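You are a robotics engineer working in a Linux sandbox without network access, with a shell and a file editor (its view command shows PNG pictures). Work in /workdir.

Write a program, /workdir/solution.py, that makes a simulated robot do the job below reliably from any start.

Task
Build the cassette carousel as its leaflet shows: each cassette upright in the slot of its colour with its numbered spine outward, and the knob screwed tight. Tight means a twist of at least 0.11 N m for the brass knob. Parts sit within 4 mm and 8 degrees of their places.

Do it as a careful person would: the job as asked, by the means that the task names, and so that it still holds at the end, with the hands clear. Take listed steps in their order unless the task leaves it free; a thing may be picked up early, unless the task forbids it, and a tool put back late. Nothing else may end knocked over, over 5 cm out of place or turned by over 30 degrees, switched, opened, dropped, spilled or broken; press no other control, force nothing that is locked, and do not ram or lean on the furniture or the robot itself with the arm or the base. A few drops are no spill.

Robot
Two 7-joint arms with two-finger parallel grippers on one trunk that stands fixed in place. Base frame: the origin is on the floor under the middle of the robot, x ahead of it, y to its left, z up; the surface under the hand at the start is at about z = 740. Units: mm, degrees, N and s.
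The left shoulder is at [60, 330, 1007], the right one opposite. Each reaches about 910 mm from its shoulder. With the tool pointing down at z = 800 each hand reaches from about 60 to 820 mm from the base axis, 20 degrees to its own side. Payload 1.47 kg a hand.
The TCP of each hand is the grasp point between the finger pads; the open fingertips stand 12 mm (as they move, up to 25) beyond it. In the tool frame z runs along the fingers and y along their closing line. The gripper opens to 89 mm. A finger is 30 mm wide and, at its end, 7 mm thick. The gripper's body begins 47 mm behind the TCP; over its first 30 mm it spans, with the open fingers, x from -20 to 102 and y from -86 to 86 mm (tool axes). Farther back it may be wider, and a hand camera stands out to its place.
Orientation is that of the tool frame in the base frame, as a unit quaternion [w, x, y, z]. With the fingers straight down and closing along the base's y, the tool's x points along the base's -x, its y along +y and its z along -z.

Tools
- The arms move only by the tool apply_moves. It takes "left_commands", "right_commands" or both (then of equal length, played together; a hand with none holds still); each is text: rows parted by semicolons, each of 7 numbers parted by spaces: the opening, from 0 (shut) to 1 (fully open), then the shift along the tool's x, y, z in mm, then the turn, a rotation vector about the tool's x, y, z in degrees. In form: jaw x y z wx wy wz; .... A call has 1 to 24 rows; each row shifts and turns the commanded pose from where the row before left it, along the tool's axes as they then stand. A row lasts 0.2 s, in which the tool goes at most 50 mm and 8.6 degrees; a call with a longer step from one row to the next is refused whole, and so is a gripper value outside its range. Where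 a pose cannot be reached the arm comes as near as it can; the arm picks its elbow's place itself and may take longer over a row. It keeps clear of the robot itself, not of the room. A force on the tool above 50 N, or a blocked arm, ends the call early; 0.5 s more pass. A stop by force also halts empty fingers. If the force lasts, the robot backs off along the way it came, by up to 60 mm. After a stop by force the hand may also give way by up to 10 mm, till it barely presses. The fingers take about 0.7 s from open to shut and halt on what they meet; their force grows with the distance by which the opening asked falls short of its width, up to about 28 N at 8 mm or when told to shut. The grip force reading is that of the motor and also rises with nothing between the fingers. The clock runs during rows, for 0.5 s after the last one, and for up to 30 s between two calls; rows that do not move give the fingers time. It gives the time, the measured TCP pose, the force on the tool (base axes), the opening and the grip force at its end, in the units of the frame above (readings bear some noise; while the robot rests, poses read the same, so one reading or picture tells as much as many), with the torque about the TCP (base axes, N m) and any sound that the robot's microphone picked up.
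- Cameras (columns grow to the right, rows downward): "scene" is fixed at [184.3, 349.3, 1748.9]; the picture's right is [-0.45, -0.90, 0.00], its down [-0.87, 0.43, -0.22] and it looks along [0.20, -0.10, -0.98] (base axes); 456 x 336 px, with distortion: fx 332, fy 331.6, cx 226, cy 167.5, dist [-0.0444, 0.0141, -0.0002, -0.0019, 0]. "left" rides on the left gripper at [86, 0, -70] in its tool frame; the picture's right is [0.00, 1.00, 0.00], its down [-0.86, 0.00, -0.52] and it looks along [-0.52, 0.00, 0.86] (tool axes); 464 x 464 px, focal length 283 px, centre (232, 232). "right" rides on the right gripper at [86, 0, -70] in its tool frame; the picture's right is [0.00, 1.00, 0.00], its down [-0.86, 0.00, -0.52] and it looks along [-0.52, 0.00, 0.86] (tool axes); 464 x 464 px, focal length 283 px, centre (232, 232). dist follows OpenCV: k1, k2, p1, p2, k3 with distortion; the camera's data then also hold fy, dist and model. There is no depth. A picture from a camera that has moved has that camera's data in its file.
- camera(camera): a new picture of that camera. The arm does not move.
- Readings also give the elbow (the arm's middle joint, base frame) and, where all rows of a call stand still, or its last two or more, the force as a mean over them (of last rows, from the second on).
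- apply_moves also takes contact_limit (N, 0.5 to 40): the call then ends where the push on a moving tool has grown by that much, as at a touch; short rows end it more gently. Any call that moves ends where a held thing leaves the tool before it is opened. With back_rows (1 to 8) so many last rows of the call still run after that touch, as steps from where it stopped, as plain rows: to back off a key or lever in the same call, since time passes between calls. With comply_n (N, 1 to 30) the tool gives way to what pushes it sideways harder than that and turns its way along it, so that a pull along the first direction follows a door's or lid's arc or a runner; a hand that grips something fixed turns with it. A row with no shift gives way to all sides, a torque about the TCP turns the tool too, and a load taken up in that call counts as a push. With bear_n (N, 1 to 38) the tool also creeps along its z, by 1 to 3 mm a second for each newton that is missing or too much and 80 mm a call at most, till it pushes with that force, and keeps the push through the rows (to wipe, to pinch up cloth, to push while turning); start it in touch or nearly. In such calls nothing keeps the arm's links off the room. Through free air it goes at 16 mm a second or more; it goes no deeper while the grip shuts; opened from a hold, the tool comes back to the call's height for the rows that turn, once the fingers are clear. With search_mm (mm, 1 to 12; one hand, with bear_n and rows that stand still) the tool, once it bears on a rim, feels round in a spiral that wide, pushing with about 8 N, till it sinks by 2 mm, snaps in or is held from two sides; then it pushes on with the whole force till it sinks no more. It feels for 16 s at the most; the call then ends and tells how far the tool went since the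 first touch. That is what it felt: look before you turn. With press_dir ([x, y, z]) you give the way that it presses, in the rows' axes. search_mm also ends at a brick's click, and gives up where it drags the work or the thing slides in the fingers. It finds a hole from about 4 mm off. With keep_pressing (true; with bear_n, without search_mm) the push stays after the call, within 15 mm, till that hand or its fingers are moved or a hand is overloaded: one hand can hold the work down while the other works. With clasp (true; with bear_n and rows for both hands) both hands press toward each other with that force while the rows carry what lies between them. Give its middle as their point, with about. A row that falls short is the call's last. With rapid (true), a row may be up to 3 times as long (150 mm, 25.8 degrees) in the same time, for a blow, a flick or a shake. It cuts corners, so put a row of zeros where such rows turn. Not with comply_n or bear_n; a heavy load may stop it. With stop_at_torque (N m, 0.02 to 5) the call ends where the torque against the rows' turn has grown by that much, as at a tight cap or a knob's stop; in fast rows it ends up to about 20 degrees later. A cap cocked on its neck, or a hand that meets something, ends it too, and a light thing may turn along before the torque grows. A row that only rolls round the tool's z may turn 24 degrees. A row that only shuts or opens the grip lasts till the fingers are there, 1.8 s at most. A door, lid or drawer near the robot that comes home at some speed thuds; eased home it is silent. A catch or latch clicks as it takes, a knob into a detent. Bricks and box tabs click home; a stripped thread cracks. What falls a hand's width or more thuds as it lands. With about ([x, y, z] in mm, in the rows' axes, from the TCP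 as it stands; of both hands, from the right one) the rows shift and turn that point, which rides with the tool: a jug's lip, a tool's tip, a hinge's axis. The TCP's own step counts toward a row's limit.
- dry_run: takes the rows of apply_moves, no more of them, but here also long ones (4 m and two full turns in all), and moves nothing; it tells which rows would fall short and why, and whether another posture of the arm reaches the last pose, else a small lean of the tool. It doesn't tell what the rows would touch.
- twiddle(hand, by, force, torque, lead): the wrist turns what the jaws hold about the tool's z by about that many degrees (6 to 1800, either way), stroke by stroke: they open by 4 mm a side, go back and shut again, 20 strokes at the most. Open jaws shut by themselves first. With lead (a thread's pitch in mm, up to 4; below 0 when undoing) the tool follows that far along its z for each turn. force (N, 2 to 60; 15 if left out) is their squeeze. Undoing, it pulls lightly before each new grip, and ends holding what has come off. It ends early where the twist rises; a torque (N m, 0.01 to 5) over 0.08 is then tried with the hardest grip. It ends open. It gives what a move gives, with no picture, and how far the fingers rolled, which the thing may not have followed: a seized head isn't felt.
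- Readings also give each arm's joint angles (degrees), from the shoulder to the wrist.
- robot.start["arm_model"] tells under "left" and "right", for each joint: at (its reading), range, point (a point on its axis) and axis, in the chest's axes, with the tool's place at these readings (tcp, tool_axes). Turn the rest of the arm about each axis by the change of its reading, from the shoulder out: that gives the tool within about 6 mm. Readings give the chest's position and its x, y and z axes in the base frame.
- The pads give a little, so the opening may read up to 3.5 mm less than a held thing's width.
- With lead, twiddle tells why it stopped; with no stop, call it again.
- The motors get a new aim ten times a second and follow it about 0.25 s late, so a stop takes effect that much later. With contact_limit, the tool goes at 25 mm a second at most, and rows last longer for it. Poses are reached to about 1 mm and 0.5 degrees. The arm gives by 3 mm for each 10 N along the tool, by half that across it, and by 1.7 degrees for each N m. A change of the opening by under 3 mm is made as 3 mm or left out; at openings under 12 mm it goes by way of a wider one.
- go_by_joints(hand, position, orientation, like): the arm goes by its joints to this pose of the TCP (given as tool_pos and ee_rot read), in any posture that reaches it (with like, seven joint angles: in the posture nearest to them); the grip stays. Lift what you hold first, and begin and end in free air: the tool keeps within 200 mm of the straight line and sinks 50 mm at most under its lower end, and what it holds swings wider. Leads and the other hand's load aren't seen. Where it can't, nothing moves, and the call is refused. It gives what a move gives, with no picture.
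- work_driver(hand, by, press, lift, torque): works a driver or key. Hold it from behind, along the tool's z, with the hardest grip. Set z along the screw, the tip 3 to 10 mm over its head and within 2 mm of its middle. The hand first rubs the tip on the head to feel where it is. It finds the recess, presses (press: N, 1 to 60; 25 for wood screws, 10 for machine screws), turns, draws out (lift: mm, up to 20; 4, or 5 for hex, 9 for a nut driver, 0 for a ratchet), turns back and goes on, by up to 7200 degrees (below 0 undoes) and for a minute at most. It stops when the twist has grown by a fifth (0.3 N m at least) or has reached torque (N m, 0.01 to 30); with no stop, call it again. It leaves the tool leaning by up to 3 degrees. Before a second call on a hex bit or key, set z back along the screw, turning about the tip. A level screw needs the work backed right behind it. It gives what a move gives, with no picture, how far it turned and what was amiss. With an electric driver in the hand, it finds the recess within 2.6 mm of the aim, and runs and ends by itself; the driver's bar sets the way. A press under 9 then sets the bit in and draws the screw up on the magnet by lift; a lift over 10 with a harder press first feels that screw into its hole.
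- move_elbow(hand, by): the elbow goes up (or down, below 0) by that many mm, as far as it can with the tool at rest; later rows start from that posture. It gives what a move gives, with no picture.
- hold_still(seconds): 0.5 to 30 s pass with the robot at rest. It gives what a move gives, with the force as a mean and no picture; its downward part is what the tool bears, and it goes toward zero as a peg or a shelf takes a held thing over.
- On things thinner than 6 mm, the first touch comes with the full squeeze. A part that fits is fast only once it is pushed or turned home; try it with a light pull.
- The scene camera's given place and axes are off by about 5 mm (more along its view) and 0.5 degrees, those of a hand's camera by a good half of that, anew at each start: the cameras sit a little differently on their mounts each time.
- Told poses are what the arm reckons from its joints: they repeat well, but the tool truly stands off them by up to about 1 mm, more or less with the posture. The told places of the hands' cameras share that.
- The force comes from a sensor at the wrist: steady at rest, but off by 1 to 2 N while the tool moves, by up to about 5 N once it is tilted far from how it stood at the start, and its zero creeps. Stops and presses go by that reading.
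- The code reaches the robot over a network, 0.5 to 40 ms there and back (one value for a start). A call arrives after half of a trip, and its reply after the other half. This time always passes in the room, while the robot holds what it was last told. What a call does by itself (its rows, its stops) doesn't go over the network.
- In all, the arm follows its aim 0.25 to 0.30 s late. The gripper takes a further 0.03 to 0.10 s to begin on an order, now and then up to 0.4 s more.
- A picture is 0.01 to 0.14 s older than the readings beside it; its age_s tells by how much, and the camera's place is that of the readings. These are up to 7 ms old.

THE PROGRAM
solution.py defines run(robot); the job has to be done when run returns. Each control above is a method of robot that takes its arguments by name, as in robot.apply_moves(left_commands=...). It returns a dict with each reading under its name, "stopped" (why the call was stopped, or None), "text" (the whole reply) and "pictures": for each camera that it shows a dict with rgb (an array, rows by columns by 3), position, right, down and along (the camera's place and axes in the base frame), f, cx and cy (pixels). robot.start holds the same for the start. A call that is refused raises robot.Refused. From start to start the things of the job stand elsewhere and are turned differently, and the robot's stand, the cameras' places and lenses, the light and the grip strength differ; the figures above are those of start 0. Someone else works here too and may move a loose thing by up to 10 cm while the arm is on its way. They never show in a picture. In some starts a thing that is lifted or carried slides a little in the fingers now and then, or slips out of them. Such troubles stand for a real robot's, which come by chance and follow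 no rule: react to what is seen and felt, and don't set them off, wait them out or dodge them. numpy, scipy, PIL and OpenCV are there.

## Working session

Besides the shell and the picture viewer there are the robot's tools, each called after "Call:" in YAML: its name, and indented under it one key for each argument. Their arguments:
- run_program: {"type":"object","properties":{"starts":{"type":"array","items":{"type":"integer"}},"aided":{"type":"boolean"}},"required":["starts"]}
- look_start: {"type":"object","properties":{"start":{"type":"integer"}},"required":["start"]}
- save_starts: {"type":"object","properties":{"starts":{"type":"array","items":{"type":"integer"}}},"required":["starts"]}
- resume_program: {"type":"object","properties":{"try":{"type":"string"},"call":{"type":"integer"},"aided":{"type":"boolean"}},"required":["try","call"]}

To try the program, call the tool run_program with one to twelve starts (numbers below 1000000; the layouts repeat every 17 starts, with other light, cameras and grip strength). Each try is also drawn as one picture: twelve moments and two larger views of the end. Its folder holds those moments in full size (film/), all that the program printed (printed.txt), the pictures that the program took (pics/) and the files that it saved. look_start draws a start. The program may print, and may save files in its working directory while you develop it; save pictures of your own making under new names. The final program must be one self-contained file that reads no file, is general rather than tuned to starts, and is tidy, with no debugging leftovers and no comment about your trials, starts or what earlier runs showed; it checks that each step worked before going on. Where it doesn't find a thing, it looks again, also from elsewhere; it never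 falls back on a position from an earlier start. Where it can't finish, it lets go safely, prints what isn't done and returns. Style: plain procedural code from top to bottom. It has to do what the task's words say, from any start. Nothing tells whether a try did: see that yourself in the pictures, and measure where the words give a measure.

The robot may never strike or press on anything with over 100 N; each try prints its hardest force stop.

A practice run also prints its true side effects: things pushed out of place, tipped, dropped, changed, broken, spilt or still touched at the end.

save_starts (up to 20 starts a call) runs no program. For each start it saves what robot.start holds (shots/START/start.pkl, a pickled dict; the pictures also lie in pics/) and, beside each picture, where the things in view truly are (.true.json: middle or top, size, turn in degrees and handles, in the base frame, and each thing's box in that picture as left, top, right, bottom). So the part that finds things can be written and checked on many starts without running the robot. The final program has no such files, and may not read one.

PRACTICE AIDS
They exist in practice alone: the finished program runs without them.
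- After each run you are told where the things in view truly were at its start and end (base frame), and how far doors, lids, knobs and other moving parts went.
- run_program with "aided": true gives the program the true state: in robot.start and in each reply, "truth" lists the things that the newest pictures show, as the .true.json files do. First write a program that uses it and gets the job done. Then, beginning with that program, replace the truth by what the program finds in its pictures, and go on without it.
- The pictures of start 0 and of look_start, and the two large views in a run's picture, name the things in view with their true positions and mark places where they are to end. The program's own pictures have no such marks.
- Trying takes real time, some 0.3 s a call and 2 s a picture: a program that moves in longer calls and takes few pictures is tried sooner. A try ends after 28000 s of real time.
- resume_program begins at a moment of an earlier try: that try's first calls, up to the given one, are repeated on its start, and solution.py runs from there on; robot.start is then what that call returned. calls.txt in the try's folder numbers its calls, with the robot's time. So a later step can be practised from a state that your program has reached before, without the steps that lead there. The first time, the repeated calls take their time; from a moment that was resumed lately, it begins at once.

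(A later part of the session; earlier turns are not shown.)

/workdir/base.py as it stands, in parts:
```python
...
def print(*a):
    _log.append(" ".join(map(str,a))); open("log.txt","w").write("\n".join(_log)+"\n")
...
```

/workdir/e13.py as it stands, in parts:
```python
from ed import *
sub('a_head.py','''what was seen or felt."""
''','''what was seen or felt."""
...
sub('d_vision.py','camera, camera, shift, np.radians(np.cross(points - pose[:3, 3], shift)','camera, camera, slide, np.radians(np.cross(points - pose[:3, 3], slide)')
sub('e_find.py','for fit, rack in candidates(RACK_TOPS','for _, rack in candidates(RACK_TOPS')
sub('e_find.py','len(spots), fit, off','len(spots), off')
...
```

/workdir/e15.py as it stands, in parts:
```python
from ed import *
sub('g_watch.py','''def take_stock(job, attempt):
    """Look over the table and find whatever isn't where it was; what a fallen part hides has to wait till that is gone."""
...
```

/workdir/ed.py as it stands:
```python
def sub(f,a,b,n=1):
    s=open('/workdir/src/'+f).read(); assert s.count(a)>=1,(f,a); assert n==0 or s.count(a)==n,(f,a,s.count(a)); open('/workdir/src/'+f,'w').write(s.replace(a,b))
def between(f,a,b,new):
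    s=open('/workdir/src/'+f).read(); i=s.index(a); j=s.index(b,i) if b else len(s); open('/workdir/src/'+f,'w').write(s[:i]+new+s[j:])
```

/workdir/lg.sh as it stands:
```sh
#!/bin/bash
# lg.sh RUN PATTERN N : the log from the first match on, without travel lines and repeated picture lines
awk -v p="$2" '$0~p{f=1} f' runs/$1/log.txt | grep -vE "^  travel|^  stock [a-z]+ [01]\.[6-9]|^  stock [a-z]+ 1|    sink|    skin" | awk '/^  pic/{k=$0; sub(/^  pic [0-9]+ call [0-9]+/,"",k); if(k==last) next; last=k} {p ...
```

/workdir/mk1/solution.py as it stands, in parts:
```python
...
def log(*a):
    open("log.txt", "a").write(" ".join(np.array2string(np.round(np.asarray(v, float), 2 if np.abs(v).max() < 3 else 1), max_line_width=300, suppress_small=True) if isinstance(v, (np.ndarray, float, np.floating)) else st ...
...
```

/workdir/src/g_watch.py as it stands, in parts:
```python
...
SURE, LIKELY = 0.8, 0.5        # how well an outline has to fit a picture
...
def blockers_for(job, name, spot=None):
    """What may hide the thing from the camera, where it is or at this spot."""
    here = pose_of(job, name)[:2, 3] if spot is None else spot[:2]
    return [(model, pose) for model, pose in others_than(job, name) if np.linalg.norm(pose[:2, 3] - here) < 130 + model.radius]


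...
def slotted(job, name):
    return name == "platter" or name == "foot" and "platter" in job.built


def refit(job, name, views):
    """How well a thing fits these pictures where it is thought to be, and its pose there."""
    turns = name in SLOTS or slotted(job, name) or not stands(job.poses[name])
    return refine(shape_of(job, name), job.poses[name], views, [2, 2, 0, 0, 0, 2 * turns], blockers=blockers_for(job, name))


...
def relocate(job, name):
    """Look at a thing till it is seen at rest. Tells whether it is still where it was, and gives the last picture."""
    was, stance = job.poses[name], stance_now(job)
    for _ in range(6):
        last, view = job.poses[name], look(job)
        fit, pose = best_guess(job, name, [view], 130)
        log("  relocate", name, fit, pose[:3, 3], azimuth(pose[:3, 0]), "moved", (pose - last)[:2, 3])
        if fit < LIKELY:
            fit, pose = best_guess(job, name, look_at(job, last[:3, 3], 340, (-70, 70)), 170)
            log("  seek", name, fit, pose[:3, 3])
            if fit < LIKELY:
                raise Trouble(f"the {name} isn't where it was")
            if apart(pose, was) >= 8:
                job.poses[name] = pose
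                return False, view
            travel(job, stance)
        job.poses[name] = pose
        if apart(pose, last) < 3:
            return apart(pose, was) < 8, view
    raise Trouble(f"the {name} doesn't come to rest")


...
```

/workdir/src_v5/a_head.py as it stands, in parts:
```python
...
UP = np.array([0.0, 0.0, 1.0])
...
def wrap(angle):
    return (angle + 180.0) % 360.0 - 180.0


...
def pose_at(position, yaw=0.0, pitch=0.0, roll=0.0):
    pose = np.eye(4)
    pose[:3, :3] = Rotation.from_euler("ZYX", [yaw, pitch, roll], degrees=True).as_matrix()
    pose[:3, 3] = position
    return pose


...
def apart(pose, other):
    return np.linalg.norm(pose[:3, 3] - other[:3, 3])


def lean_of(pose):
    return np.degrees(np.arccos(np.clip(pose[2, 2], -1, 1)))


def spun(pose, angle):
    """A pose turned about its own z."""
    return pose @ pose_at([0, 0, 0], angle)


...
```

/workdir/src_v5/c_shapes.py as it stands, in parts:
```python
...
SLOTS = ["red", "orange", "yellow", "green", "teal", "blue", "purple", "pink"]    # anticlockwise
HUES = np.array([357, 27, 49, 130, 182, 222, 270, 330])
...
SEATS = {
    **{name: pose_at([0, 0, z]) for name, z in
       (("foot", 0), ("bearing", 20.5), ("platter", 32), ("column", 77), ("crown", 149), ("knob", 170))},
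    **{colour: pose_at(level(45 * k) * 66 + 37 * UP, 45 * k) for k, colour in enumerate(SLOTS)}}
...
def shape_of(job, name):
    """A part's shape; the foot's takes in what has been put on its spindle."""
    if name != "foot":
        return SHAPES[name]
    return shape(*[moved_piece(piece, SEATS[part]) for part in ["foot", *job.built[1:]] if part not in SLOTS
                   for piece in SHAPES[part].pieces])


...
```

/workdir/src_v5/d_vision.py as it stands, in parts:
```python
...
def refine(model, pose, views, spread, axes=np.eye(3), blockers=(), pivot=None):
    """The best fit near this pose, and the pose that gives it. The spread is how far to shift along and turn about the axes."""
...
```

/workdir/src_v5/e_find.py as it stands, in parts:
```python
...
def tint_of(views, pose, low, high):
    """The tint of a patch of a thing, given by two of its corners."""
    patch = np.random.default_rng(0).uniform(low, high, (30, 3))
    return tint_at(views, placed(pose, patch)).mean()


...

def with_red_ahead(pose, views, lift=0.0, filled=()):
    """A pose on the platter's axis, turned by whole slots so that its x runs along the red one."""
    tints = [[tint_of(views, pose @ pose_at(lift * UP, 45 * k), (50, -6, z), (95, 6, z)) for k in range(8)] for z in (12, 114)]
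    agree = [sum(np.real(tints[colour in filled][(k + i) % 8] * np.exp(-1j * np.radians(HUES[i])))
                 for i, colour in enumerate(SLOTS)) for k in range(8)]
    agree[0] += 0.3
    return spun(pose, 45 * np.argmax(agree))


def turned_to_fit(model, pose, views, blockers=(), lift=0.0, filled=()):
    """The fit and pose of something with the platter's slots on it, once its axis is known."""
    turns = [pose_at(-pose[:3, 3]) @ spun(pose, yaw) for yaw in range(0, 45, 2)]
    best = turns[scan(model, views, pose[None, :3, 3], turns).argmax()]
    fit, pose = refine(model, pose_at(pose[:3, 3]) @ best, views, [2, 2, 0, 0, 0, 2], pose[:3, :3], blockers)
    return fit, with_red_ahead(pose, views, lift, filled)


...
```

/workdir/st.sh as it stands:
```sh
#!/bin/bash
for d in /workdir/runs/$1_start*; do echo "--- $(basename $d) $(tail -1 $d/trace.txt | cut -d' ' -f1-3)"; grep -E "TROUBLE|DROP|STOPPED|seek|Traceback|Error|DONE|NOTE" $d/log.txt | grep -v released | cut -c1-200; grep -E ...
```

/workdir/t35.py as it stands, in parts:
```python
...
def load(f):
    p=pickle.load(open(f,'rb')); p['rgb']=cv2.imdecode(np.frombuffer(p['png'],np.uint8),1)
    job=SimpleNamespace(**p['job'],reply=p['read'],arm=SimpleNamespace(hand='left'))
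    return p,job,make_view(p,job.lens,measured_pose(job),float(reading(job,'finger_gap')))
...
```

```bash
cd /workdir && python3 - <<'E'
from ed import *
between('e_find.py','def with_red_ahead','def turned_to_fit','''def with_red_ahead(pose, views, lift=0.0, filled=()):
    """A pose on the platter's axis, turned by whole slots so that its x runs along the red one. Too few colours in view leave it as it is."""
    tints = [[tint_of(views, pose @ pose_at(lift * UP, 45 * k), (50, -6, z), (95, 6, z)) for k in range(8)] for z in (12, 114)]
    seen = np.array([[tints[colour in filled][(k + i) % 8] for i, colour in enumerate(SLOTS)] for k in range(8)])
    agree = np.sum(np.abs(seen) * np.exp(-(wrap(np.angle(seen, deg=True) - HUES) / 25) ** 2), axis=1)
    agree[0] += 0.7
    return spun(pose, 45 * np.argmax(agree))


''')
sub('g_watch.py','''    return refine(shape_of(job, name), job.poses[name], views, [2, 2, 0, 0, 0, 2 * turns], blockers=blockers_for(job, name))
''','''    fit, pose = refine(shape_of(job, name), job.poses[name], views, [2, 2, 0, 0, 0, 2 * turns], blockers=blockers_for(job, name))
    if slotted(job, name) and fit > LIKELY:
        pose = with_red_ahead(pose, views, SEATS["platter"][2, 3] * (name == "foot"), job.built)
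    return fit, pose
''')
sub('g_watch.py','''            if apart(pose, was) >= 8:
''','''            if not much_alike(pose, was):
''')
sub('g_watch.py','return apart(pose, was) < 8, view','return much_alike(pose, was), view')
sub('a_head.py','''def lean_of(pose):''','''def much_alike(pose, other):
    """Whether a move that was planned for one pose will do for the other, once it is shifted and turned along."""
    return apart(pose, other) < 8 and Rotation.from_matrix(pose[:3, :3].T @ other[:3, :3]).magnitude() < np.radians(10)


def lean_of(pose):''')
E
cat ed.py; grep -n "def with_red_ahead" -B3 -A14 src/e_find.py
```

```text
def sub(f,a,b,n=1):
    s=open('/workdir/src/'+f).read(); assert s.count(a)>=1,(f,a); assert n==0 or s.count(a)==n,(f,a,s.count(a)); open('/workdir/src/'+f,'w').write(s.replace(a,b))
def between(f,a,b,new):
    s=open('/workdir/src/'+f).read(); i=s.index(a); j=s.index(b,i) if b else len(s); open('/workdir/src/'+f,'w').write(s[:i]+new+s[j:])
42-    return sorted(found, key=lambda pair: -pair[0])
43-
44-
45:def with_red_ahead(pose, views, lift=0.0, filled=()):
46-    """A pose on the platter's axis, turned by whole slots so that its x runs along the red one. Too few colours in view leave it as it is."""
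47-    tints = [[tint_of(views, pose @ pose_at(lift * UP, 45 * k), (50, -6, z), (95, 6, z)) for k in range(8)] for z in (12, 114)]
48-    seen = np.array([[tints[colour in filled][(k + i) % 8] for i, colour in enumerate(SLOTS)] for k in range(8)])
49-    agree = np.sum(np.abs(seen) * np.exp(-(wrap(np.angle(seen, deg=True) - HUES) / 25) ** 2), axis=1)
50-    agree[0] += 0.7
51-    return spun(pose, 45 * np.argmax(agree))
52-
53-
54-def turned_to_fit(model, pose, views, blockers=(), lift=0.0, filled=()):
55-    """The fit and pose of something with the platter's slots on it, once its axis is known."""
56-    turns = [pose_at(-pose[:3, 3]) @ spun(pose, yaw) for yaw in range(0, 45, 2)]
57-    best = turns[scan(model, views, pose[None, :3, 3], turns).argmax()]
58-    fit, pose = refine(model, pose_at(pose[:3, 3]) @ best, views, [2, 2, 0, 0, 0, 2], pose[:3, :3], blockers)
59-    return fit, with_red_ahead(pose, views, lift, filled)
```

```bash
cd /workdir && python3 - <<'E'
from ed import *
sub('e_find.py','''    """A pose on the platter's axis, turned by whole slots so that its x runs along the red one. Too few colours in view leave it as it is."""''',
'''    """A pose on the platter's axis, turned by whole slots so that its x runs along the red one, if enough colours are in view."""''')
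E
cat > chk.py <<'E'
import glob,pickle,sys,numpy as np
C="red orange yellow green teal blue purple pink".split()
def short(n): return n.replace('carousel ', '').replace('brass ', '').split()[0]
for d in sorted(sum([glob.glob(f'/workdir/runs/{a}_start*') for a in sys.argv[1:]],[])):
    T={}
    for f in sorted(glob.glob(d+'/p[0-9]*.pkl'))[-4:]:
        for a in pickle.load(open(f,'rb'))['truth'] or []: T[short(a['name'])]=a
    if 'platter' not in T: print(d[14:],'no truth'); continue
    P=T['platter']; bad=[]; worst=[0,0,0]
    for k,c in enumerate(C):
        if c not in T: bad.append(c+' unseen'); continue
        a=T[c]; ang=np.radians(P['yaw']+45*k-90)
        e=np.array(a['centre'])-[P['centre'][0]+66*np.cos(ang),P['centre'][1]+66*np.sin(ang),831]
        y=(a['yaw']-P['yaw']-45*k+180)%360-180
        if np.linalg.norm(e)>3.5 or abs(y)>6 or a['tilt']>5: bad.append(f"{c} e{np.round(e)} y{y:.0f} t{a['tilt']}")
        else: worst=np.maximum(worst,[np.linalg.norm(e),abs(y),a['tilt']])
    print(d[14:],np.round(worst,1),[T[n]['centre'][2] if n in T else None for n in ('platter','crown','knob')],bad[:4],open(d+'/log.txt').read().splitlines()[-1][:60])
E
python3 chk.py 029 030 031 036 037 038
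```

```text
029_start15 [1.6 1.  0. ] [794.0, 750.0, 755.0] ['teal e[-124.  156.  -33.] y150 t0', 'blue e[ -1. 237. -65.] y-8 t90'] 
029_start16 [2.4 1.  0. ] [794.0, 899.0, 925.0] [] DONE []
029_start17 [1.5 0.  0. ] [794.0, 899.0, 925.0] [] DONE []
029_start18 [1.9 0.  0. ] [794.0, 899.0, 925.0] [] DONE []
030_start1 [1.7 1.  0. ] [794.0, 899.0, 925.0] [] DONE []
030_start10 [1.2 1.  0. ] [794.0, 899.0, 925.0] [] DONE []
030_start12 [2.2 2.  0. ] [794.0, 899.0, 925.0] [] DONE []
030_start13 [1.8 1.  0. ] [794.0, 899.0, 925.0] [] DONE []
030_start14 [1.5 1.  0. ] [794.0, 899.0, 925.0] [] DONE []
030_start2 [1.4 1.  0. ] [794.0, 899.0, 925.0] [] DONE []
030_start4 [1.5 1.  0. ] [794.0, 899.0, 925.0] [] DONE []
030_start5 [1.1 1.  0. ] [794.0, 899.0, 925.0] [] DONE []
031_start19 [1.9 2.  0. ] [794.0, 899.0, 925.0] ['orange e[-375.   81. -823.] y-7 t90'] DONE []
031_start20 [2. 1. 0.] [794.0, 750.0, 755.0] ['teal e[-156.  179.  -33.] y-170 t0', 'blue e[-34. 175. -33.] y146 t0', 'purple e[-102.  176.  -65.] y-14 t90'] DONE ['purple', 'blue', 'teal', 'crown', 'knob', 'tightening
031_start21 [1.8 1.  0. ] [794.0, 899.0, 925.0] ['yellow e[ -92. -262. -823.] y53 t90'] DONE []
031_start23 [1. 0. 0.] [794.0, 750.0, 755.0] ['red e[-64. 217. -33.] y167 t0', 'orange e[-139.  130.  -33.] y122 t0', 'yellow e[-115.  -92.  -57.] y13 t90', 'teal e[-40. 155. -33.] y-13 t0'] DONE ['yellow', 'orange', 'red', 'pink', 'purple', 'blue', '
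031_start25 [2.5 1.  1. ] [794.0, 750.0, 755.0] ['red e[ 35. 171. -33.] y118 t0', 'orange e[-79.  34. -60.] y117 t106', 'teal e[-11. 201. -32.] y-62 t7', 'blue e[ 47. 246. -33.] y-107 t0'] DONE ['orange', 'red', 'pink', 'purple', 'blue', 'teal', 'cr
031_start26 [2.7 2.  3. ] [794.0, 750.0, 755.0] ['green e[ 31.  36. -30.] y-62 t90', 'teal e[-164.  178.  -33.] y177 t0', 'blue e[-22.  70. -33.] y86 t55'] DONE ['blue', 'teal', 'crown', 'knob', 'tightening the knob'
036_start22 [1.3 0.  1. ] [794.0, 899.0, 925.0] ['red e[119. 202. -33.] y66 t0', 'teal e[-39. 230. -33.] y-114 t0', 'blue e[ 30. 240. -33.] y-159 t0', 'purple e[-72. 235. -33.] y156 t0'] DONE []
036_start27 [1.4 0.  0. ] [794.0, 899.0, 773.0] ['red e[ -6. 201. -33.] y100 t0', 'teal e[-88. 239. -33.] y-80 t0', 'blue e[-33. 274. -33.] y-125 t0', 'purple e[-164.  277.  -33.] y-169 t0'] DONE ['knob', 'tightening the knob']
036_start28 [0 0 0] [794.0, 899.0, 925.0] ['red e[ 57. 238. -33.] y-8 t0', 'orange e[ 31. 118.   0.] y-136 t0', 'yellow e[-62. 106.   0.] y-135 t0', 'green e[-118.   32.    0.] y-136 t0'] DONE []
036_start29 [0 0 0] [766.0, 750.0, 755.0] ['red e[136. 529. -33.] y-142 t0', 'orange e[ 18. 434. -33.] y173 t0', 'yellow e[147. 344. -33.] y128 t0', 'green e[ 92. 468. -33.] y83 t0'] DONE ['platter', 'column', 'green', 'yellow', 'orange', 'cro
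036_start30 [0 0 0] [844.0, 750.0, 755.0] ['red e[ 38. 400. -33.] y-90 t0', 'orange e[-113.  335.  -33.] y-135 t0', 'yellow e[-28. 242. -33.] y-180 t0', 'green e[-113.  333.  -33.] y135 t0'] DONE ['platter', 'column', 'green', 'yellow', 'orange', 'cro
036_start31 [0.7 1.  0. ] [794.0, 899.0, 755.0] ['red e[-31. 271. -33.] y-171 t0', 'teal e[ -2. 159. -33.] y9 t0', 'blue e[ 87. 254. -33.] y-36 t0', 'purple e[-60. 326. -33.] y-81 t0'] DONE ['knob', 'tightening the knob']
037_start14 [0 0 0] [794.0, 899.0, 15.0] ['red e[-22. 227. -33.] y149 t0', 'orange e[ 41. -30.   0.] y-46 t0', 'yellow e[51.  6.  0.] y-45 t0', 'green e[31. 41.  0.] y-45 t0'] DONE ['knob', 'tightening the knob']
037_start27 [1.2 1.  0. ] [794.0, 899.0, 925.0] ['red e[  3. 199. -33.] y92 t0', 'teal e[-97. 239. -33.] y-88 t0', 'blue e[-40. 267. -33.] y-133 t0', 'purple e[-165.  267.  -33.] y-178 t0'] DONE []
037_start3 [0 0 0] [794.0, 899.0, 755.0] ['red e[-21. 204. -33.] y127 t0', 'orange e[ 49. -11.   0.] y-45 t0', 'yellow e[44. 26.  0.] y-45 t0', 'green e[12. 48.  0.] y-45 t0'] DONE ['knob', 'tightening the knob']
037_start30 [0 0 0] [763.0, 750.0, 755.0] ['red e[-65. 128. -33.] y63 t0', 'orange e[-136.  121.  -33.] y18 t0', 'yellow e[-35. 125. -33.] y-26 t0', 'green e[-179.  296.  -33.] y-72 t0'] DONE ['platter', 'column', 'green', 'yellow', 'orange', 'cro
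037_start31 [1.3 1.  1. ] [794.0, 750.0, 755.0] ['red e[-72. 244. -33.] y127 t0', 'teal e[-96. 258. -33.] y-53 t0', 'blue e[-41. 316. -33.] y-98 t0', 'purple e[-189.  337.  -33.] y-143 t0']   examined crown 1.21 [397.3 -29.6 749.9] lean 178.2 x [-1. 
037_start7 [1. 1. 0.] [794.0, 899.0, 925.0] ['red e[ 81. 223. -33.] y14 t0', 'teal e[-151.  163.  -33.] y-166 t0', 'blue e[-40. 159. -33.] y149 t0', 'purple e[-103.  175.  -33.] y104 t0'] DONE []
038_start0 [1. 1. 0.] [794.0, 899.0, 925.0] [] DONE []
038_start11 [1.7 0.  0. ] [794.0, 899.0, 925.0] [] DONE []
038_start16 [2.1 1.  0. ] [794.0, 899.0, 925.0] [] DONE []
038_start2 [1.8 1.  0. ] [794.0, 899.0, 925.0] ['orange e[-943.  269. -823.] y18 t90'] DONE []
038_start6 [1.8 1.  0. ] [794.0, 899.0, 925.0] ['orange e[-1121.   273.  -823.] y108 t90'] DONE []
038_start9 [1.5 1.  0. ] [794.0, 899.0, 925.0] [] DONE []
```

```bash
cd /workdir && python3 final.py && ./mk.sh dev_log.py && sed -n 1,200p mock.py | grep -n "def \|argv" | head -30; (OMP_NUM_THREADS=1 timeout 550 python3 mock.py 1 1 5 2>&1 | tail -5)
```

```text
unused top ['run']
2115 lines; longest 140
9:    def __init__(s,k):
11:    def put(s,h,T,q):
13:    def job(s,h): return S.SimpleNamespace(reply=s.r,arm=s.arms[h])
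14:    def apply_moves(s,left_commands=None,right_commands=None,**k):
23:    def go_by_joints(s,hand,position,orientation,like):
25:    def twiddle(s,**k): return {**s.r,'stopped':'rose to the torque','fingers rolled':20}
26:def layout(k,seed):
32:def run(k,seed=0):
34:    def survey(job):
45:    def rel(job,name): return True,S.look(job)
47:    def pick(job,name,stance,width): R.width=width; return pk(job,name,stance,width)
49:    def search(job,name,spots):
56:    def drag(job,name):
62:    def fit_part(job,name):
75:    def sink(job,seat,entry): S.shift(job,[0,0,seat-S.pose_of(job,job.held)[2,3]],20); OUT.append(f'SEAT {job.held} {np.round(S.stance_now(job))}'); return seat,np.zeros(2)
76:    def press(job,point,bottom): b=max(bottom,772); S.shift(job,[0,0,b-S.placed(S.measured_pose(job),point)[2]],20); return b
79:    def turn(job,a): OUT.append(f'TURN {a:.0f}'); tp(job,a)
88:def top(job,label=''):
101:def sheet(ims,n=4,f='v/m.png'):
105:    seed=int(sys.argv[1])
107:    for k in map(int,sys.argv[2:]) if len(sys.argv)>2 else range(17):
111:    if len(sys.argv)==3: open('v/mock.txt','w').write('\n'.join(OUT))
1 1 calls 693 24s least 19.6 via 0 ['MOVED platter [676. -74.]', 'WARN J7 148'] DONE [] turns ['60', '60', '60', '60', '60', '60'] re col:30>30.0/0 cro:0>0.0/0
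5 1 calls 528 11s least 18.7 via 0 ['MOVED platter [ 742. -144.]', 'WARN J7 144'] DONE [] turns ['-60'] re 
```

Call:
run_program:
  starts: [103,40,41,42,43,44,45,46]
  aided: true

```text
start 103: the program ran to its end; ended at 1070 s after 705 calls; force stops 0; side effects: none; picture: runs/040_start103/film.png
truly, at the start (base frame, mm): carousel foot middle [682.0, 126.0, 831.0], turned 112.0 degrees; brass bearing middle [524.0, 370.0, 745.0], turned -12.0 degrees; carousel platter middle [712.0, -112.0, 763.0], turned -81.0 degrees; red cassette case middle [752.0, 398.0, 798.0], turned -90.0 degrees; orange cassette case middle [648.0, 352.0, 798.0], turned -90.0 degrees; yellow cassette case middle [752.0, 306.0, 798.0], turned -90.0 degrees; green cassette case middle [648.0, 444.0, 798.0], turned -90.0 degrees; teal cassette case middle [648.0, 306.0, 798.0], turned -90.0 degrees; blue cassette case middle [752.0, 352.0, 798.0], turned -90.0 degrees; purple cassette case middle [648.0, 398.0, 798.0], turned -90.0 degrees; pink cassette case middle [752.0, 444.0, 798.0], turned -90.0 degrees; carousel column middle [841.0, 184.0, 776.0], turned 166.0 degrees; carousel crown middle [523.0, 97.0, 750.0], turned -61.0 degrees; brass knob middle [487.0, 303.0, 755.0], turned 2.0 degrees; lantern post middle [555.0, -267.0, 828.0], turned -90.0 degrees; lantern post middle [555.0, -319.0, 828.0], turned 90.0 degrees
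truly, at the end (base frame, mm): carousel platter middle [682.0, 126.0, 794.0], turned 5.0 degrees; red cassette case middle [687.0, 60.0, 831.0], turned 5.0 degrees; orange cassette case middle [732.0, 83.0, 831.0], turned 50.0 degrees; yellow cassette case middle [747.0, 131.0, 831.0], turned 95.0 degrees; green cassette case middle [724.0, 176.0, 831.0], turned 140.0 degrees; teal cassette case middle [677.0, 192.0, 831.0], turned -175.0 degrees; blue cassette case middle [631.0, 170.0, 831.0], turned -130.0 degrees; purple cassette case middle [615.0, 121.0, 831.0], turned -86.0 degrees; pink cassette case middle [638.0, 76.0, 831.0], turned -40.0 degrees; carousel crown middle [683.0, 126.0, 899.0], turned -25.0 degrees; brass knob middle [682.0, 126.0, 925.0], turned -167.0 degrees; lantern post middle [555.0, -423.0, 828.0], turned -90.0 degrees; brass post cap middle [525.0, -525.0, 753.0], turned 90.0 degrees; lantern post middle [555.0, -371.0, 828.0], turned 0.0 degrees

start 40: the program ran to its end; ended at 881 s after 553 calls; force stops 0; side effects: none; picture: runs/040_start40/film.png
truly, at the start (base frame, mm): carousel foot middle [702.0, 215.0, 831.0], turned 3.0 degrees; brass bearing middle [587.0, 230.0, 745.0], turned 101.0 degrees; carousel platter middle [689.0, -62.0, 763.0], turned -83.0 degrees; red cassette case middle [702.0, 448.0, 798.0], turned -90.0 degrees; orange cassette case middle [598.0, 402.0, 798.0], turned -90.0 degrees; yellow cassette case middle [702.0, 356.0, 798.0], turned -90.0 degrees; green cassette case middle [598.0, 494.0, 798.0], turned -90.0 degrees; teal cassette case middle [598.0, 356.0, 798.0], turned -90.0 degrees; blue cassette case middle [702.0, 402.0, 798.0], turned -90.0 degrees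; purple cassette case middle [598.0, 448.0, 798.0], turned -90.0 degrees; pink cassette case middle [702.0, 494.0, 798.0], turned -90.0 degrees; carousel column middle [506.0, 458.0, 776.0], turned -38.0 degrees; carousel crown middle [481.0, 116.0, 750.0], turned -149.0 degrees; brass knob middle [505.0, 380.0, 755.0], turned 11.0 degrees; lantern post middle [505.0, -217.0, 828.0], turned -90.0 degrees; lantern post middle [505.0, -269.0, 828.0], turned 90.0 degrees
truly, at the end (base frame, mm): carousel platter middle [702.0, 216.0, 794.0], turned -8.0 degrees; red cassette case middle [692.0, 150.0, 831.0], turned -8.0 degrees; orange cassette case middle [740.0, 163.0, 831.0], turned 37.0 degrees; yellow cassette case middle [766.0, 206.0, 831.0], turned 81.0 degrees; green cassette case middle [755.0, 256.0, 831.0], turned 127.0 degrees; teal cassette case middle [711.0, 282.0, 831.0], turned 172.0 degrees; blue cassette case middle [662.0, 269.0, 831.0], turned -143.0 degrees; purple cassette case middle [636.0, 226.0, 831.0], turned -98.0 degrees; pink cassette case middle [648.0, 176.0, 831.0], turned -53.0 degrees; carousel crown middle [702.0, 216.0, 899.0], turned -129.0 degrees; brass knob middle [702.0, 216.0, 925.0], turned 15.0 degrees; lantern post middle [505.0, -373.0, 828.0], turned -90.0 degrees; brass post cap middle [475.0, -475.0, 753.0], turned 90.0 degrees; lantern post middle [505.0, -321.0, 828.0], turned 0.0 degrees; brass post cap middle [535.0, -495.0, 753.0], turned 90.0 degrees

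start 41: the program ran to its end; ended at 877 s after 538 calls; force stops 0; side effects: none; picture: runs/040_start41/film.png
truly, at the start (base frame, mm): carousel foot middle [485.0, 109.0, 831.0], turned -112.0 degrees; brass bearing middle [280.0, 338.0, 745.0], turned -163.0 degrees; carousel platter middle [476.0, -118.0, 763.0], turned -84.0 degrees; red cassette case middle [502.0, 348.0, 798.0], turned -90.0 degrees; orange cassette case middle [398.0, 302.0, 798.0], turned -90.0 degrees; yellow cassette case middle [502.0, 256.0, 798.0], turned -90.0 degrees; green cassette case middle [398.0, 394.0, 798.0], turned -90.0 degrees; teal cassette case middle [398.0, 256.0, 798.0], turned -90.0 degrees; blue cassette case middle [502.0, 302.0, 798.0], turned -90.0 degrees; purple cassette case middle [398.0, 348.0, 798.0], turned -90.0 degrees; pink cassette case middle [502.0, 394.0, 798.0], turned -90.0 degrees; carousel column middle [237.0, 180.0, 776.0], turned -180.0 degrees; carousel crown middle [282.0, -78.0, 750.0], turned -36.0 degrees; brass knob middle [322.0, 208.0, 755.0], turned -115.0 degrees; carousel leaflet middle [740.0, 124.0, 873.0], turned -88.0 degrees; lantern post middle [305.0, -317.0, 828.0], turned -90.0 degrees
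truly, at the end (base frame, mm): carousel foot middle [485.0, 110.0, 831.0], turned -112.0 degrees; carousel platter middle [485.0, 110.0, 794.0], turned -93.0 degrees; red cassette case middle [420.0, 112.0, 831.0], turned -93.0 degrees; orange cassette case middle [436.0, 66.0, 831.0], turned -48.0 degrees; yellow cassette case middle [482.0, 44.0, 831.0], turned -3.0 degrees; green cassette case middle [529.0, 62.0, 831.0], turned 42.0 degrees; teal cassette case middle [551.0, 107.0, 831.0], turned 87.0 degrees; blue cassette case middle [533.0, 154.0, 831.0], turned 132.0 degrees; purple cassette case middle [489.0, 176.0, 831.0], turned 178.0 degrees; pink cassette case middle [441.0, 157.0, 831.0], turned -138.0 degrees; carousel column middle [485.0, 109.0, 853.0], turned 119.0 degrees; carousel crown middle [485.0, 110.0, 899.0], turned -14.0 degrees; brass knob middle [485.0, 110.0, 925.0], turned -64.0 degrees; lantern post middle [305.0, -473.0, 828.0], turned -90.0 degrees; lantern post middle [305.0, -421.0, 828.0], turned 0.0 degrees; lantern post middle [305.0, -369.0, 828.0], turned 90.0 degrees

start 42: the program ran to its end; ended at 1626 s after 1086 calls; force stops 0; side effects: none; picture: runs/040_start42/film.png
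truly, at the start (base frame, mm): carousel foot middle [749.0, 114.0, 831.0], turned 159.0 degrees; brass bearing middle [537.0, 365.0, 745.0], turned 67.0 degrees; carousel platter middle [743.0, -144.0, 763.0], turned -7.0 degrees; red cassette case middle [752.0, 348.0, 798.0], turned -90.0 degrees; orange cassette case middle [648.0, 302.0, 798.0], turned -90.0 degrees; yellow cassette case middle [752.0, 256.0, 798.0], turned -90.0 degrees; green cassette case middle [648.0, 394.0, 798.0], turned -90.0 degrees; teal cassette case middle [648.0, 256.0, 798.0], turned -90.0 degrees; blue cassette case middle [752.0, 302.0, 798.0], turned -90.0 degrees; purple cassette case middle [648.0, 348.0, 798.0], turned -90.0 degrees; pink cassette case middle [752.0, 394.0, 798.0], turned -90.0 degrees; carousel column middle [542.0, 95.0, 776.0], turned -65.0 degrees; carousel crown middle [506.0, -69.0, 750.0], turned -141.0 degrees; brass knob middle [862.0, 278.0, 755.0], turned 71.0 degrees; lantern post middle [555.0, -317.0, 828.0], turned -90.0 degrees; lantern post middle [555.0, -369.0, 828.0], turned 90.0 degrees
truly, at the end (base frame, mm): carousel platter middle [681.0, 114.0, 794.0], turned -13.0 degrees; red cassette case middle [665.0, 50.0, 831.0], turned -13.0 degrees; orange cassette case middle [716.0, 57.0, 831.0], turned 32.0 degrees; yellow cassette case middle [744.0, 99.0, 831.0], turned 77.0 degrees; green cassette case middle [737.0, 149.0, 831.0], turned 122.0 degrees; teal cassette case middle [696.0, 179.0, 831.0], turned 167.0 degrees; blue cassette case middle [645.0, 170.0, 831.0], turned -149.0 degrees; purple cassette case middle [616.0, 129.0, 831.0], turned -103.0 degrees; pink cassette case middle [624.0, 79.0, 831.0], turned -58.0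 degrees; carousel crown middle [681.0, 114.0, 899.0], turned -151.0 degrees; brass knob middle [681.0, 114.0, 925.0], turned 136.0 degrees; lantern post middle [555.0, -473.0, 828.0], turned -90.0 degrees; lantern post middle [555.0, -421.0, 828.0], turned 0.0 degrees; brass post cap middle [525.0, -575.0, 753.0], turned 90.0 degrees; lantern post middle [555.0, -369.0, 828.0], turned 90.0 degrees

start 43: the program ran to its end; ended at 1210 s after 772 calls; force stops 0; side effects: none; picture: runs/040_start43/film.png
truly, at the start (base frame, mm): carousel foot middle [645.0, 75.0, 831.0], turned -86.0 degrees; brass bearing middle [424.0, 325.0, 745.0], turned -15.0 degrees; carousel platter middle [625.0, -158.0, 763.0], turned -80.0 degrees; red cassette case middle [652.0, 348.0, 798.0], turned -90.0 degrees; orange cassette case middle [548.0, 302.0, 798.0], turned -90.0 degrees; yellow cassette case middle [652.0, 256.0, 798.0], turned -90.0 degrees; green cassette case middle [548.0, 394.0, 798.0], turned -90.0 degrees; teal cassette case middle [548.0, 256.0, 798.0], turned -90.0 degrees; blue cassette case middle [652.0, 302.0, 798.0], turned -90.0 degrees; purple cassette case middle [548.0, 348.0, 798.0], turned -90.0 degrees; pink cassette case middle [652.0, 394.0, 798.0], turned -90.0 degrees; carousel column middle [444.0, 92.0, 776.0], turned 30.0 degrees; carousel crown middle [434.0, -94.0, 750.0], turned -91.0 degrees; brass knob middle [512.0, 35.0, 755.0], turned -123.0 degrees; lantern post middle [455.0, -317.0, 828.0], turned -90.0 degrees; lantern post middle [455.0, -369.0, 828.0], turned 90.0 degrees
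truly, at the end (base frame, mm): carousel platter middle [645.0, 75.0, 794.0], turned 8.0 degrees; red cassette case middle [654.0, 9.0, 831.0], turned 8.0 degrees; orange cassette case middle [697.0, 35.0, 831.0], turned 53.0 degrees; yellow cassette case middle [710.0, 83.0, 831.0], turned 98.0 degrees; green cassette case middle [685.0, 127.0, 831.0], turned 143.0 degrees; teal cassette case middle [636.0, 140.0, 831.0], turned -172.0 degrees; blue cassette case middle [592.0, 115.0, 831.0], turned -127.0 degrees; purple cassette case middle [579.0, 66.0, 831.0], turned -82.0 degrees; pink cassette case middle [604.0, 22.0, 831.0], turned -37.0 degrees; carousel crown middle [645.0, 76.0, 899.0], turned -70.0 degrees; brass knob middle [645.0, 75.0, 925.0], turned -82.0 degrees; lantern post middle [455.0, -473.0, 828.0], turned -90.0 degrees; lantern post middle [455.0, -421.0, 828.0], turned 0.0 degrees; lantern post middle [455.0, -369.0, 828.0], turned 90.0 degrees; brass post cap middle [425.0, -575.0, 753.0], turned 90.0 degrees; lantern post middle [455.0, -317.0, 828.0], turned -90.0 degrees

start 44: the program ran to its end; ended at 886 s after 549 calls; force stops 0; side effects: none; picture: runs/040_start44/film.png
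truly, at the start (base frame, mm): carousel foot middle [497.0, 182.0, 831.0], turned 136.0 degrees; brass bearing middle [316.0, 184.0, 745.0], turned -119.0 degrees; carousel platter middle [498.0, -53.0, 763.0], turned -177.0 degrees; red cassette case middle [502.0, 448.0, 798.0], turned -90.0 degrees; orange cassette case middle [398.0, 402.0, 798.0], turned -90.0 degrees; yellow cassette case middle [502.0, 356.0, 798.0], turned -90.0 degrees; green cassette case middle [398.0, 494.0, 798.0], turned -90.0 degrees; teal cassette case middle [398.0, 356.0, 798.0], turned -90.0 degrees; blue cassette case middle [502.0, 402.0, 798.0], turned -90.0 degrees; purple cassette case middle [398.0, 448.0, 798.0], turned -90.0 degrees; pink cassette case middle [502.0, 494.0, 798.0], turned -90.0 degrees; carousel column middle [344.0, -45.0, 776.0], turned -53.0 degrees; carousel crown middle [306.0, 86.0, 750.0], turned 84.0 degrees; brass knob middle [278.0, 516.0, 755.0], turned -79.0 degrees; paper panel middle [467.0, -250.0, 811.0], turned -90.0 degrees; paper panel middle [423.0, -250.0, 811.0], turned -90.0 degrees
truly, at the end (base frame, mm): carousel platter middle [497.0, 182.0, 794.0], turned 117.0 degrees; red cassette case middle [557.0, 213.0, 831.0], turned 117.0 degrees; orange cassette case middle [518.0, 245.0, 831.0], turned 162.0 degrees; yellow cassette case middle [467.0, 241.0, 831.0], turned -153.0 degrees; green cassette case middle [435.0, 203.0, 831.0], turned -108.0 degrees; teal cassette case middle [439.0, 153.0, 831.0], turned -63.0 degrees; blue cassette case middle [478.0, 120.0, 831.0], turned -18.0 degrees; purple cassette case middle [528.0, 124.0, 831.0], turned 27.0 degrees; pink cassette case middle [560.0, 163.0, 831.0], turned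 72.0 degrees; carousel crown middle [498.0, 183.0, 899.0], turned 84.0 degrees; brass knob middle [497.0, 182.0, 925.0], turned -119.0 degrees; lantern post middle [305.0, -373.0, 828.0], turned -90.0 degrees; brass post cap middle [275.0, -475.0, 753.0], turned 90.0 degrees; brass post cap middle [335.0, -495.0, 753.0], turned 90.0 degrees; lantern post middle [305.0, -321.0, 828.0], turned 0.0 degrees; lantern post middle [305.0, -269.0, 828.0], turned 90.0 degrees

start 45: the program ran to its end; ended at 914 s after 561 calls; force stops 0; side effects: none; picture: runs/040_start45/film.png
truly, at the start (base frame, mm): carousel foot middle [719.0, 219.0, 831.0], turned -53.0 degrees; brass bearing middle [579.0, 223.0, 745.0], turned -5.0 degrees; carousel platter middle [599.0, -47.0, 763.0], turned -157.0 degrees; red cassette case middle [702.0, 448.0, 798.0], turned -90.0 degrees; orange cassette case middle [598.0, 402.0, 798.0], turned -90.0 degrees; yellow cassette case middle [702.0, 356.0, 798.0], turned -90.0 degrees; green cassette case middle [598.0, 494.0, 798.0], turned -90.0 degrees; teal cassette case middle [598.0, 356.0, 798.0], turned -90.0 degrees; blue cassette case middle [702.0, 402.0, 798.0], turned -90.0 degrees; purple cassette case middle [598.0, 448.0, 798.0], turned -90.0 degrees; pink cassette case middle [702.0, 494.0, 798.0], turned -90.0 degrees; carousel column middle [512.0, 383.0, 776.0], turned -137.0 degrees; carousel crown middle [478.0, 182.0, 750.0], turned -3.0 degrees; brass knob middle [478.0, 552.0, 755.0], turned 171.0 degrees; lantern post middle [505.0, -217.0, 828.0], turned -90.0 degrees; lantern post middle [505.0, -269.0, 828.0], turned 90.0 degrees
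truly, at the end (base frame, mm): carousel platter middle [718.0, 219.0, 794.0], turned 18.0 degrees; red cassette case middle [738.0, 155.0, 831.0], turned 18.0 degrees; orange cassette case middle [777.0, 188.0, 831.0], turned 63.0 degrees; yellow cassette case middle [781.0, 238.0, 831.0], turned 108.0 degrees; green cassette case middle [749.0, 276.0, 831.0], turned 152.0 degrees; teal cassette case middle [700.0, 281.0, 831.0], turned -162.0 degrees; blue cassette case middle [659.0, 250.0, 831.0], turned -117.0 degrees; purple cassette case middle [654.0, 199.0, 831.0], turned -73.0 degrees; pink cassette case middle [687.0, 160.0, 831.0], turned -28.0 degrees; carousel crown middle [718.0, 219.0, 899.0], turned -12.0 degrees; brass knob middle [719.0, 219.0, 925.0], turned 23.0 degrees; lantern post middle [505.0, -373.0, 828.0], turned -90.0 degrees; brass post cap middle [475.0, -475.0, 753.0], turned 90.0 degrees; lantern post middle [505.0, -321.0, 828.0], turned 0.0 degrees; brass post cap middle [535.0, -495.0, 753.0], turned 90.0 degrees

start 46: the program ran to its end; ended at 967 s after 623 calls; force stops 0; side effects: none; picture: runs/040_start46/film.png
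truly, at the start (base frame, mm): carousel foot middle [723.0, 192.0, 831.0], turned 148.0 degrees; brass bearing middle [590.0, 265.0, 745.0], turned -9.0 degrees; carousel platter middle [705.0, -64.0, 763.0], turned -93.0 degrees; red cassette case middle [752.0, 448.0, 798.0], turned -90.0 degrees; orange cassette case middle [648.0, 402.0, 798.0], turned -90.0 degrees; yellow cassette case middle [752.0, 356.0, 798.0], turned -90.0 degrees; green cassette case middle [648.0, 494.0, 798.0], turned -90.0 degrees; teal cassette case middle [648.0, 356.0, 798.0], turned -90.0 degrees; blue cassette case middle [752.0, 402.0, 798.0], turned -90.0 degrees; purple cassette case middle [648.0, 448.0, 798.0], turned -90.0 degrees; pink cassette case middle [752.0, 494.0, 798.0], turned -90.0 degrees; carousel column middle [512.0, 349.0, 776.0], turned 83.0 degrees; carousel crown middle [532.0, 17.0, 750.0], turned 177.0 degrees; brass knob middle [550.0, 172.0, 755.0], turned 43.0 degrees; lantern post middle [555.0, -217.0, 828.0], turned -90.0 degrees; lantern post middle [555.0, -269.0, 828.0], turned 90.0 degrees
truly, at the end (base frame, mm): carousel platter middle [702.0, 191.0, 794.0], turned 2.0 degrees; red cassette case middle [704.0, 126.0, 831.0], turned 2.0 degrees; orange cassette case middle [750.0, 146.0, 831.0], turned 47.0 degrees; yellow cassette case middle [767.0, 193.0, 831.0], turned 92.0 degrees; green cassette case middle [747.0, 239.0, 831.0], turned 137.0 degrees; teal cassette case middle [700.0, 257.0, 831.0], turned -178.0 degrees; blue cassette case middle [653.0, 237.0, 831.0], turned -133.0 degrees; purple cassette case middle [635.0, 189.0, 831.0], turned -88.0 degrees; pink cassette case middle [656.0, 143.0, 831.0], turned -43.0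 degrees; carousel crown middle [703.0, 192.0, 899.0], turned 168.0 degrees; brass knob middle [702.0, 191.0, 925.0], turned 35.0 degrees; brass post cap middle [525.0, -475.0, 753.0], turned 90.0 degrees
```

```bash
cd /workdir; ./st.sh 040; python3 chk.py 040
```

```text
--- 040_start103 705 1070.1 1018
TROUBLE the bearing left the fingers
DONE []
  grip green 0.43 1.14 [-1.3  0.  -3.5] 0.61
  grip orange 0.52 1.22 [-0.5 -0.  -3.8] 0.24
  grip orange 0.15 1.13 [ 0.3 -0.1 -6. ] 0.25
  grip pink 0.71 1.35 [ 1.1 -0.  -6.7] 1.1
  grip teal 0.37 1.14 [-0.5  0.1 -7.7] 0.38
  grip knob 0.42 0.68 [-0.89 -0.45 -1.76] 0.17
--- 040_start40 553 881.4 871
DONE []
--- 040_start41 538 877.5 811
DONE []
  grip platter 0.63 0.88 [-2.11 -0.1   1.72] 2.58
  grip purple 0.52 0.52 [0. 0. 0.] 0.28
  grip purple 0.54 0.54 [0. 0. 0.] 0.35
--- 040_start42 1086 1626.1 1256
TROUBLE the bearing left the fingers
TROUBLE the bearing left the fingers
TROUBLE the fingers didn't close on the bearing as they should
TROUBLE the green left the fingers
DONE []
  grip platter 0.62 0.84 [-0.24  0.05  1.73] 0.28
  grip green 0.47 0.47 [0. 0. 0.] 0.02
  grip red 0.64 0.86 [ 0.3  0.1 -5.2] 0.6
  grip pink 0.62 1.05 [-0.9  0.2 -3.7] 0.17
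  grip pink 0.48 1.14 [-0.4 -0.1 -5.3] 0.41
  grip blue 0.49 1.04 [ 0.6  0.1 -4.6] 0.86
--- 040_start43 772 1209.5 1078
TROUBLE the pink left the fingers
DONE []
  grip orange 0.17 0.89 [-1.1 -0.2 -8.7] 0.22
  grip purple 0.2 1.06 [-0.3  0.1 -6.5] 0.34
  grip teal 0.28 1.14 [ 0.3  0.  -4.3] 0.36
  relocate foot 0.63 [645.2  73.8 740. ] 3.7 moved [-0.26 -0.62]
--- 040_start44 549 886.3 819
TROUBLE the fingers didn't close on the platter as they should
DONE []
--- 040_start45 561 914.0 903
DONE []
  grip blue -0. 1.04 [ -0.1   0.1 -13.2] 0.47
  grip teal 0.03 1.15 [ -0.4  -0.  -11.2] 0.27
--- 040_start46 623 966.9 930
DONE []
  grip teal 0.48 0.99 [-0.6 -0.  -6.6] 0.25
  relocate foot 0.6 [702.7 190.8 740. ] -2.99 moved [ 0.8  -0.39]
040_start103 [1.7 1.  0. ] [794.0, 899.0, 925.0] [] DONE []
040_start40 [1.7 1.  0. ] [794.0, 899.0, 925.0] [] DONE []
040_start41 [2.1 1.  0. ] [794.0, 899.0, 925.0] [] DONE []
040_start42 [1.3 1.  0. ] [794.0, 899.0, 925.0] [] DONE []
040_start43 [1.3 0.  0. ] [794.0, 899.0, 925.0] [] DONE []
040_start44 [1.6 0.  0. ] [794.0, 899.0, 925.0] [] DONE []
040_start45 [2.5 1.  0. ] [794.0, 899.0, 925.0] [] DONE []
040_start46 [1.2 0.  0. ] [794.0, 899.0, 925.0] [] DONE []
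```

```bash
cd /workdir && ./lg.sh 040_start42 "== bearing" 110 150
```

```text
== bearing 88.9
foot [681.9 113.6 740. ] spare 9.3 reach 658.7
  relocate bearing 1.2 [537.  364.6 740. ] -0.43 moved [-0.89 -0.06]
  picked bearing [537.  364.6 765.6 140.    0.    0. ] gap 39.9
    ! apply_moves call 63  the held thing left the tool; the commanded  [-0.2 -0.3 -0.5]
TROUBLE the bearing left the fingers
  pic 12 call 70 bearing [534.0, 364.0, 745.0] y59.0 t0 z[740.0, 751.0]
  vote bearing 0.31 [532.8 366.  752. ]
  vote bearing 0.31 [534.8 365.  752. ]
    round [(1.17, 0, 0.41), (1.22, 2, 0.41), (1.21, 4, 0.41), (0.43, 43, 0.36), (0.48, 73, 0.41), (0.32, 84, 0.37)]
  examined bearing 1.24 [534.7 364.3 745.7] lean 0. x [ 1. -0. -0.]
== bearing 153.3
foot [682.5 113.9 740. ] spare 8.8 reach 659.2
  pic 21 call 106
  relocate bearing 1.23 [534.  364.1 740. ] -0.01 moved [-0.73 -0.18]
  picked bearing [534.  364.1 765.6 140.    0.    0. ] gap 41.4
    ! apply_moves call 112  the held thing left the tool; the commanded  [-0.2  0.1 -0.1]
TROUBLE the bearing left the fingers
  pic 22 call 119 bearing [534.0, 364.0, 745.0] y61.0 t0 z[740.0, 751.0]
  vote bearing 0.37 [532.8 366.  752. ]
  vote bearing 0.32 [534.8 365.  752. ]
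    round [(1.19, 0, 0.41), (1.23, 2, 0.42), (1.22, 3, 0.42), (0.46, 50, 0.39), (0.49, 73, 0.42), (0.28, 88, 0.36)]
  examined bearing 1.26 [534.5 364.4 745.7] lean 0. x [ 1. -0. -0.]
== bearing 216.2
foot [682.7 114.  740. ] spare 8.7 reach 659.3
  pic 31 call 155
  relocate bearing 1.21 [534.  364.3 740. ] -0.01 moved [-0.49 -0.07]
  picked bearing [534.  364.3 765.6 140.    0.    0. ] gap 0.
TROUBLE the fingers didn't close on the bearing as they should
  pic 32 call 168
  stock bearing -0.02 1.63
  vote bearing 0.28 [556.8 288.  752. ]
  pic 38 call 187 bearing [554.0, 291.0, 745.0] y58.0 t0 z[740.0, 751.0]
  vote bearing 0.3 [555.8 290.  752. ]
    round [(1.19, 0, 0.39), (1.25, 0, 0.39), (1.23, 3, 0.39), (0.51, 48, 0.37), (0.45, 76, 0.4), (0.3, 88, 0.32)]
  examined bearing 1.27 [554.9 291.6 745.7] lean 0. x [1. 0. 0.]
== bearing 273.9
foot [682.5 114.2 740. ] spare 8.9 reach 659.1
  pic 41 call 202
  relocate bearing 1.28 [554.3 291.9 740. ] 0. moved [-0.6   0.31]
  picked bearing [553.  293.  767.8 140.  -10.   -0. ] gap 41.4
  pic 42 call 213 bearing [683.0, 114.0, 950.0] y48.0 t0 z[944.0, 955.0]
  relocate foot 1.25 [681.7 114.1 740. ] 0.93 moved [-0.87 -0.08]
  grip bearing 1.03 1.03 [0. 0. 0.] 0.13
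  aim bearing [-0.07 -0.83] (0, 0)
    ! apply_moves call 220  the force on the tool changed by as much as  [-1.1  0.1 -0.2]
== pressing the bearing 303.1
  pic 43 call 227
  relocate foot 0.94 [681.9 114.1 740. ] 0.93 moved [ 0.2  -0.01]
    press [  0.   0. 929.] [0. 0. 0.]
    press [ -0.5   0.  921. ] [ 0.3 -0.1  0.8]
    press [ -0.1   0.4 917.2] [-1.8  0.8  5.1]
    press [ -0.1   0.3 916.4] [-1.5  0.9 14.2]
    press [  0.    0.4 914.1] [-2.4  1.2 20.2]
    press [  0.2   0.5 907.4] [-3.8  1.5 22.5]
    press [ -0.    0.1 899.8] [-1.6  1.  22. ]
    press [  0.1   0.3 891.8] [-2.3  1.2 22.2]
    press [ -0.4   0.3 882.8] [-1.1  0.3 21.4]
    press [ -0.2   0.1 875.1] [-0.9  0.6 21.6]
    press [ -0.1   0.4 867. ] [-1.5  0.8 21.7]
    press [ -0.3   0.3 859.1] [-0.2  0.1 21.2]
  relocate foot 0.92 [682.  114.5 740. ] 0.93 moved [0.18 0.45]
    press [  0.    0.  876.8] [0. 0. 0.]
    press [  0.   -0.1 869.4] [-0.2  0.2  0.1]
    press [  0.5   0.5 861. ] [ 0.  -0.1  0.3]
    press [  1.1  -0.2 860.1] [-1.4  0.6  9.2]
    press [  1.3  -0.3 860. ] [-4.5  1.5 19.7]
    press [  1.2   0.4 856.3] [-2.4  0.7 24.4]
    press [  1.3   0.3 848. ] [ 0.   1.1 23.1]
    press [  1.4   0.4 840. ] [-0.3  1.5 23.4]
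    press [  1.2   0.3 832. ] [-0.6  1.5 23.1]
    press [  1.3   0.4 823.9] [ 1.6  0.6 22.8]
    press [  0.8   0.4 816.9] [ 1.1  0.9 23.4]
    press [  1.    0.6 807.7] [ 1.2  1.3 22.1]
    press [  1.2   0.7 800.6] [ 0.2  1.5 23.7]
    press [  0.9   0.7 791.8] [ 0.   1.4 23.2]
    press [  1.1   0.9 784.3] [-0.9  0.8 24. ]
    press [  1.3   0.7 776.8] [-1.3  0.8 24.1]
    press [  0.7   0.2 772.7] [ 0.3  0.8 24. ]
    press [  0.6   0.1 772.4] [-1.8  0.8 29.6]
    press [  0.7  -0.1 772.3] [-3.6  1.4 34.4]
== platter 365.4
foot [682.  114.5 740. ] spare 9.5 reach 658.5
  relocate platter 0.81 [ 743.5 -144.7  740. ] -97.2 moved [-0.58 -0.25]
  picked platter [ 737.7 -142.6  796.   159.8  -35.    -0. ] gap 41.4
  pic 46 call 292 platter [682.0, 115.0, 968.0] y43.0 t1 z[943.0, 992.0]
  grip platter 0.62 0.84 [-0.24  0.05  1.73] 0.28
  aim platter [-0.55  0.14] (0, 0)
    ! apply_moves call 306  the force on the tool changed by as much as  [-0.5  0.   0.2]
== column 413.7
foot [682.  114.5 740. ] spare 9.5 reach 658.5
  pic 47 call 313
  relocate column 1.15 [542.3  94.6 740. ] -0.06 moved [-0.54 -0.21]
  picked column [542.3  94.6 814.8 210.    0.    0. ] gap 27.7
  pic 48 call 324 column [682.0, 114.0, 981.0] y-95.0 t1 z[945.0, 1018.0]
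  relocate foot 0.98 [681.  114.3 740. ] -47.1 moved [-1.   -0.24]
  grip column 1.02 1.02 [0. 0. 0.] 0.42
  aim column [ 0.4 -0.4] (0, 0)
    ! apply_moves call 336  the force on the tool changed by as much as  [ 0.2 -0.3  0.4]
== green 452.7
foot [681.  114.3 740. ] spare 10.3 reach 657.7
  pic 49 call 344
  relocate green 1.41 [648.9 393.8 744. ] -179.9 moved [ 0.11 -0.22]
  picked green [648.9 393.8 851.3   0.1   0.    0. ] gap 16.7
    ! apply_moves call 351  the held thing left the tool; the commanded  [0.2 0.1 0. ]
TROUBLE the green left the fingers
  pic 50 call 358 green [704.0, 375.0, 812.0] y-79.0 t5 z[757.0, 868.0]
  stock pink 0.43 6.6
  vote green 0.63 [688.8 372.  848. ]
  pic 56 call 378 green [704.0, 375.0, 812.0] y-79.0 t5 z[757.0, 868.0] pink [857.0, 395.0, 774.0] y-89.0 t90 z[740.0, 809.0]
```

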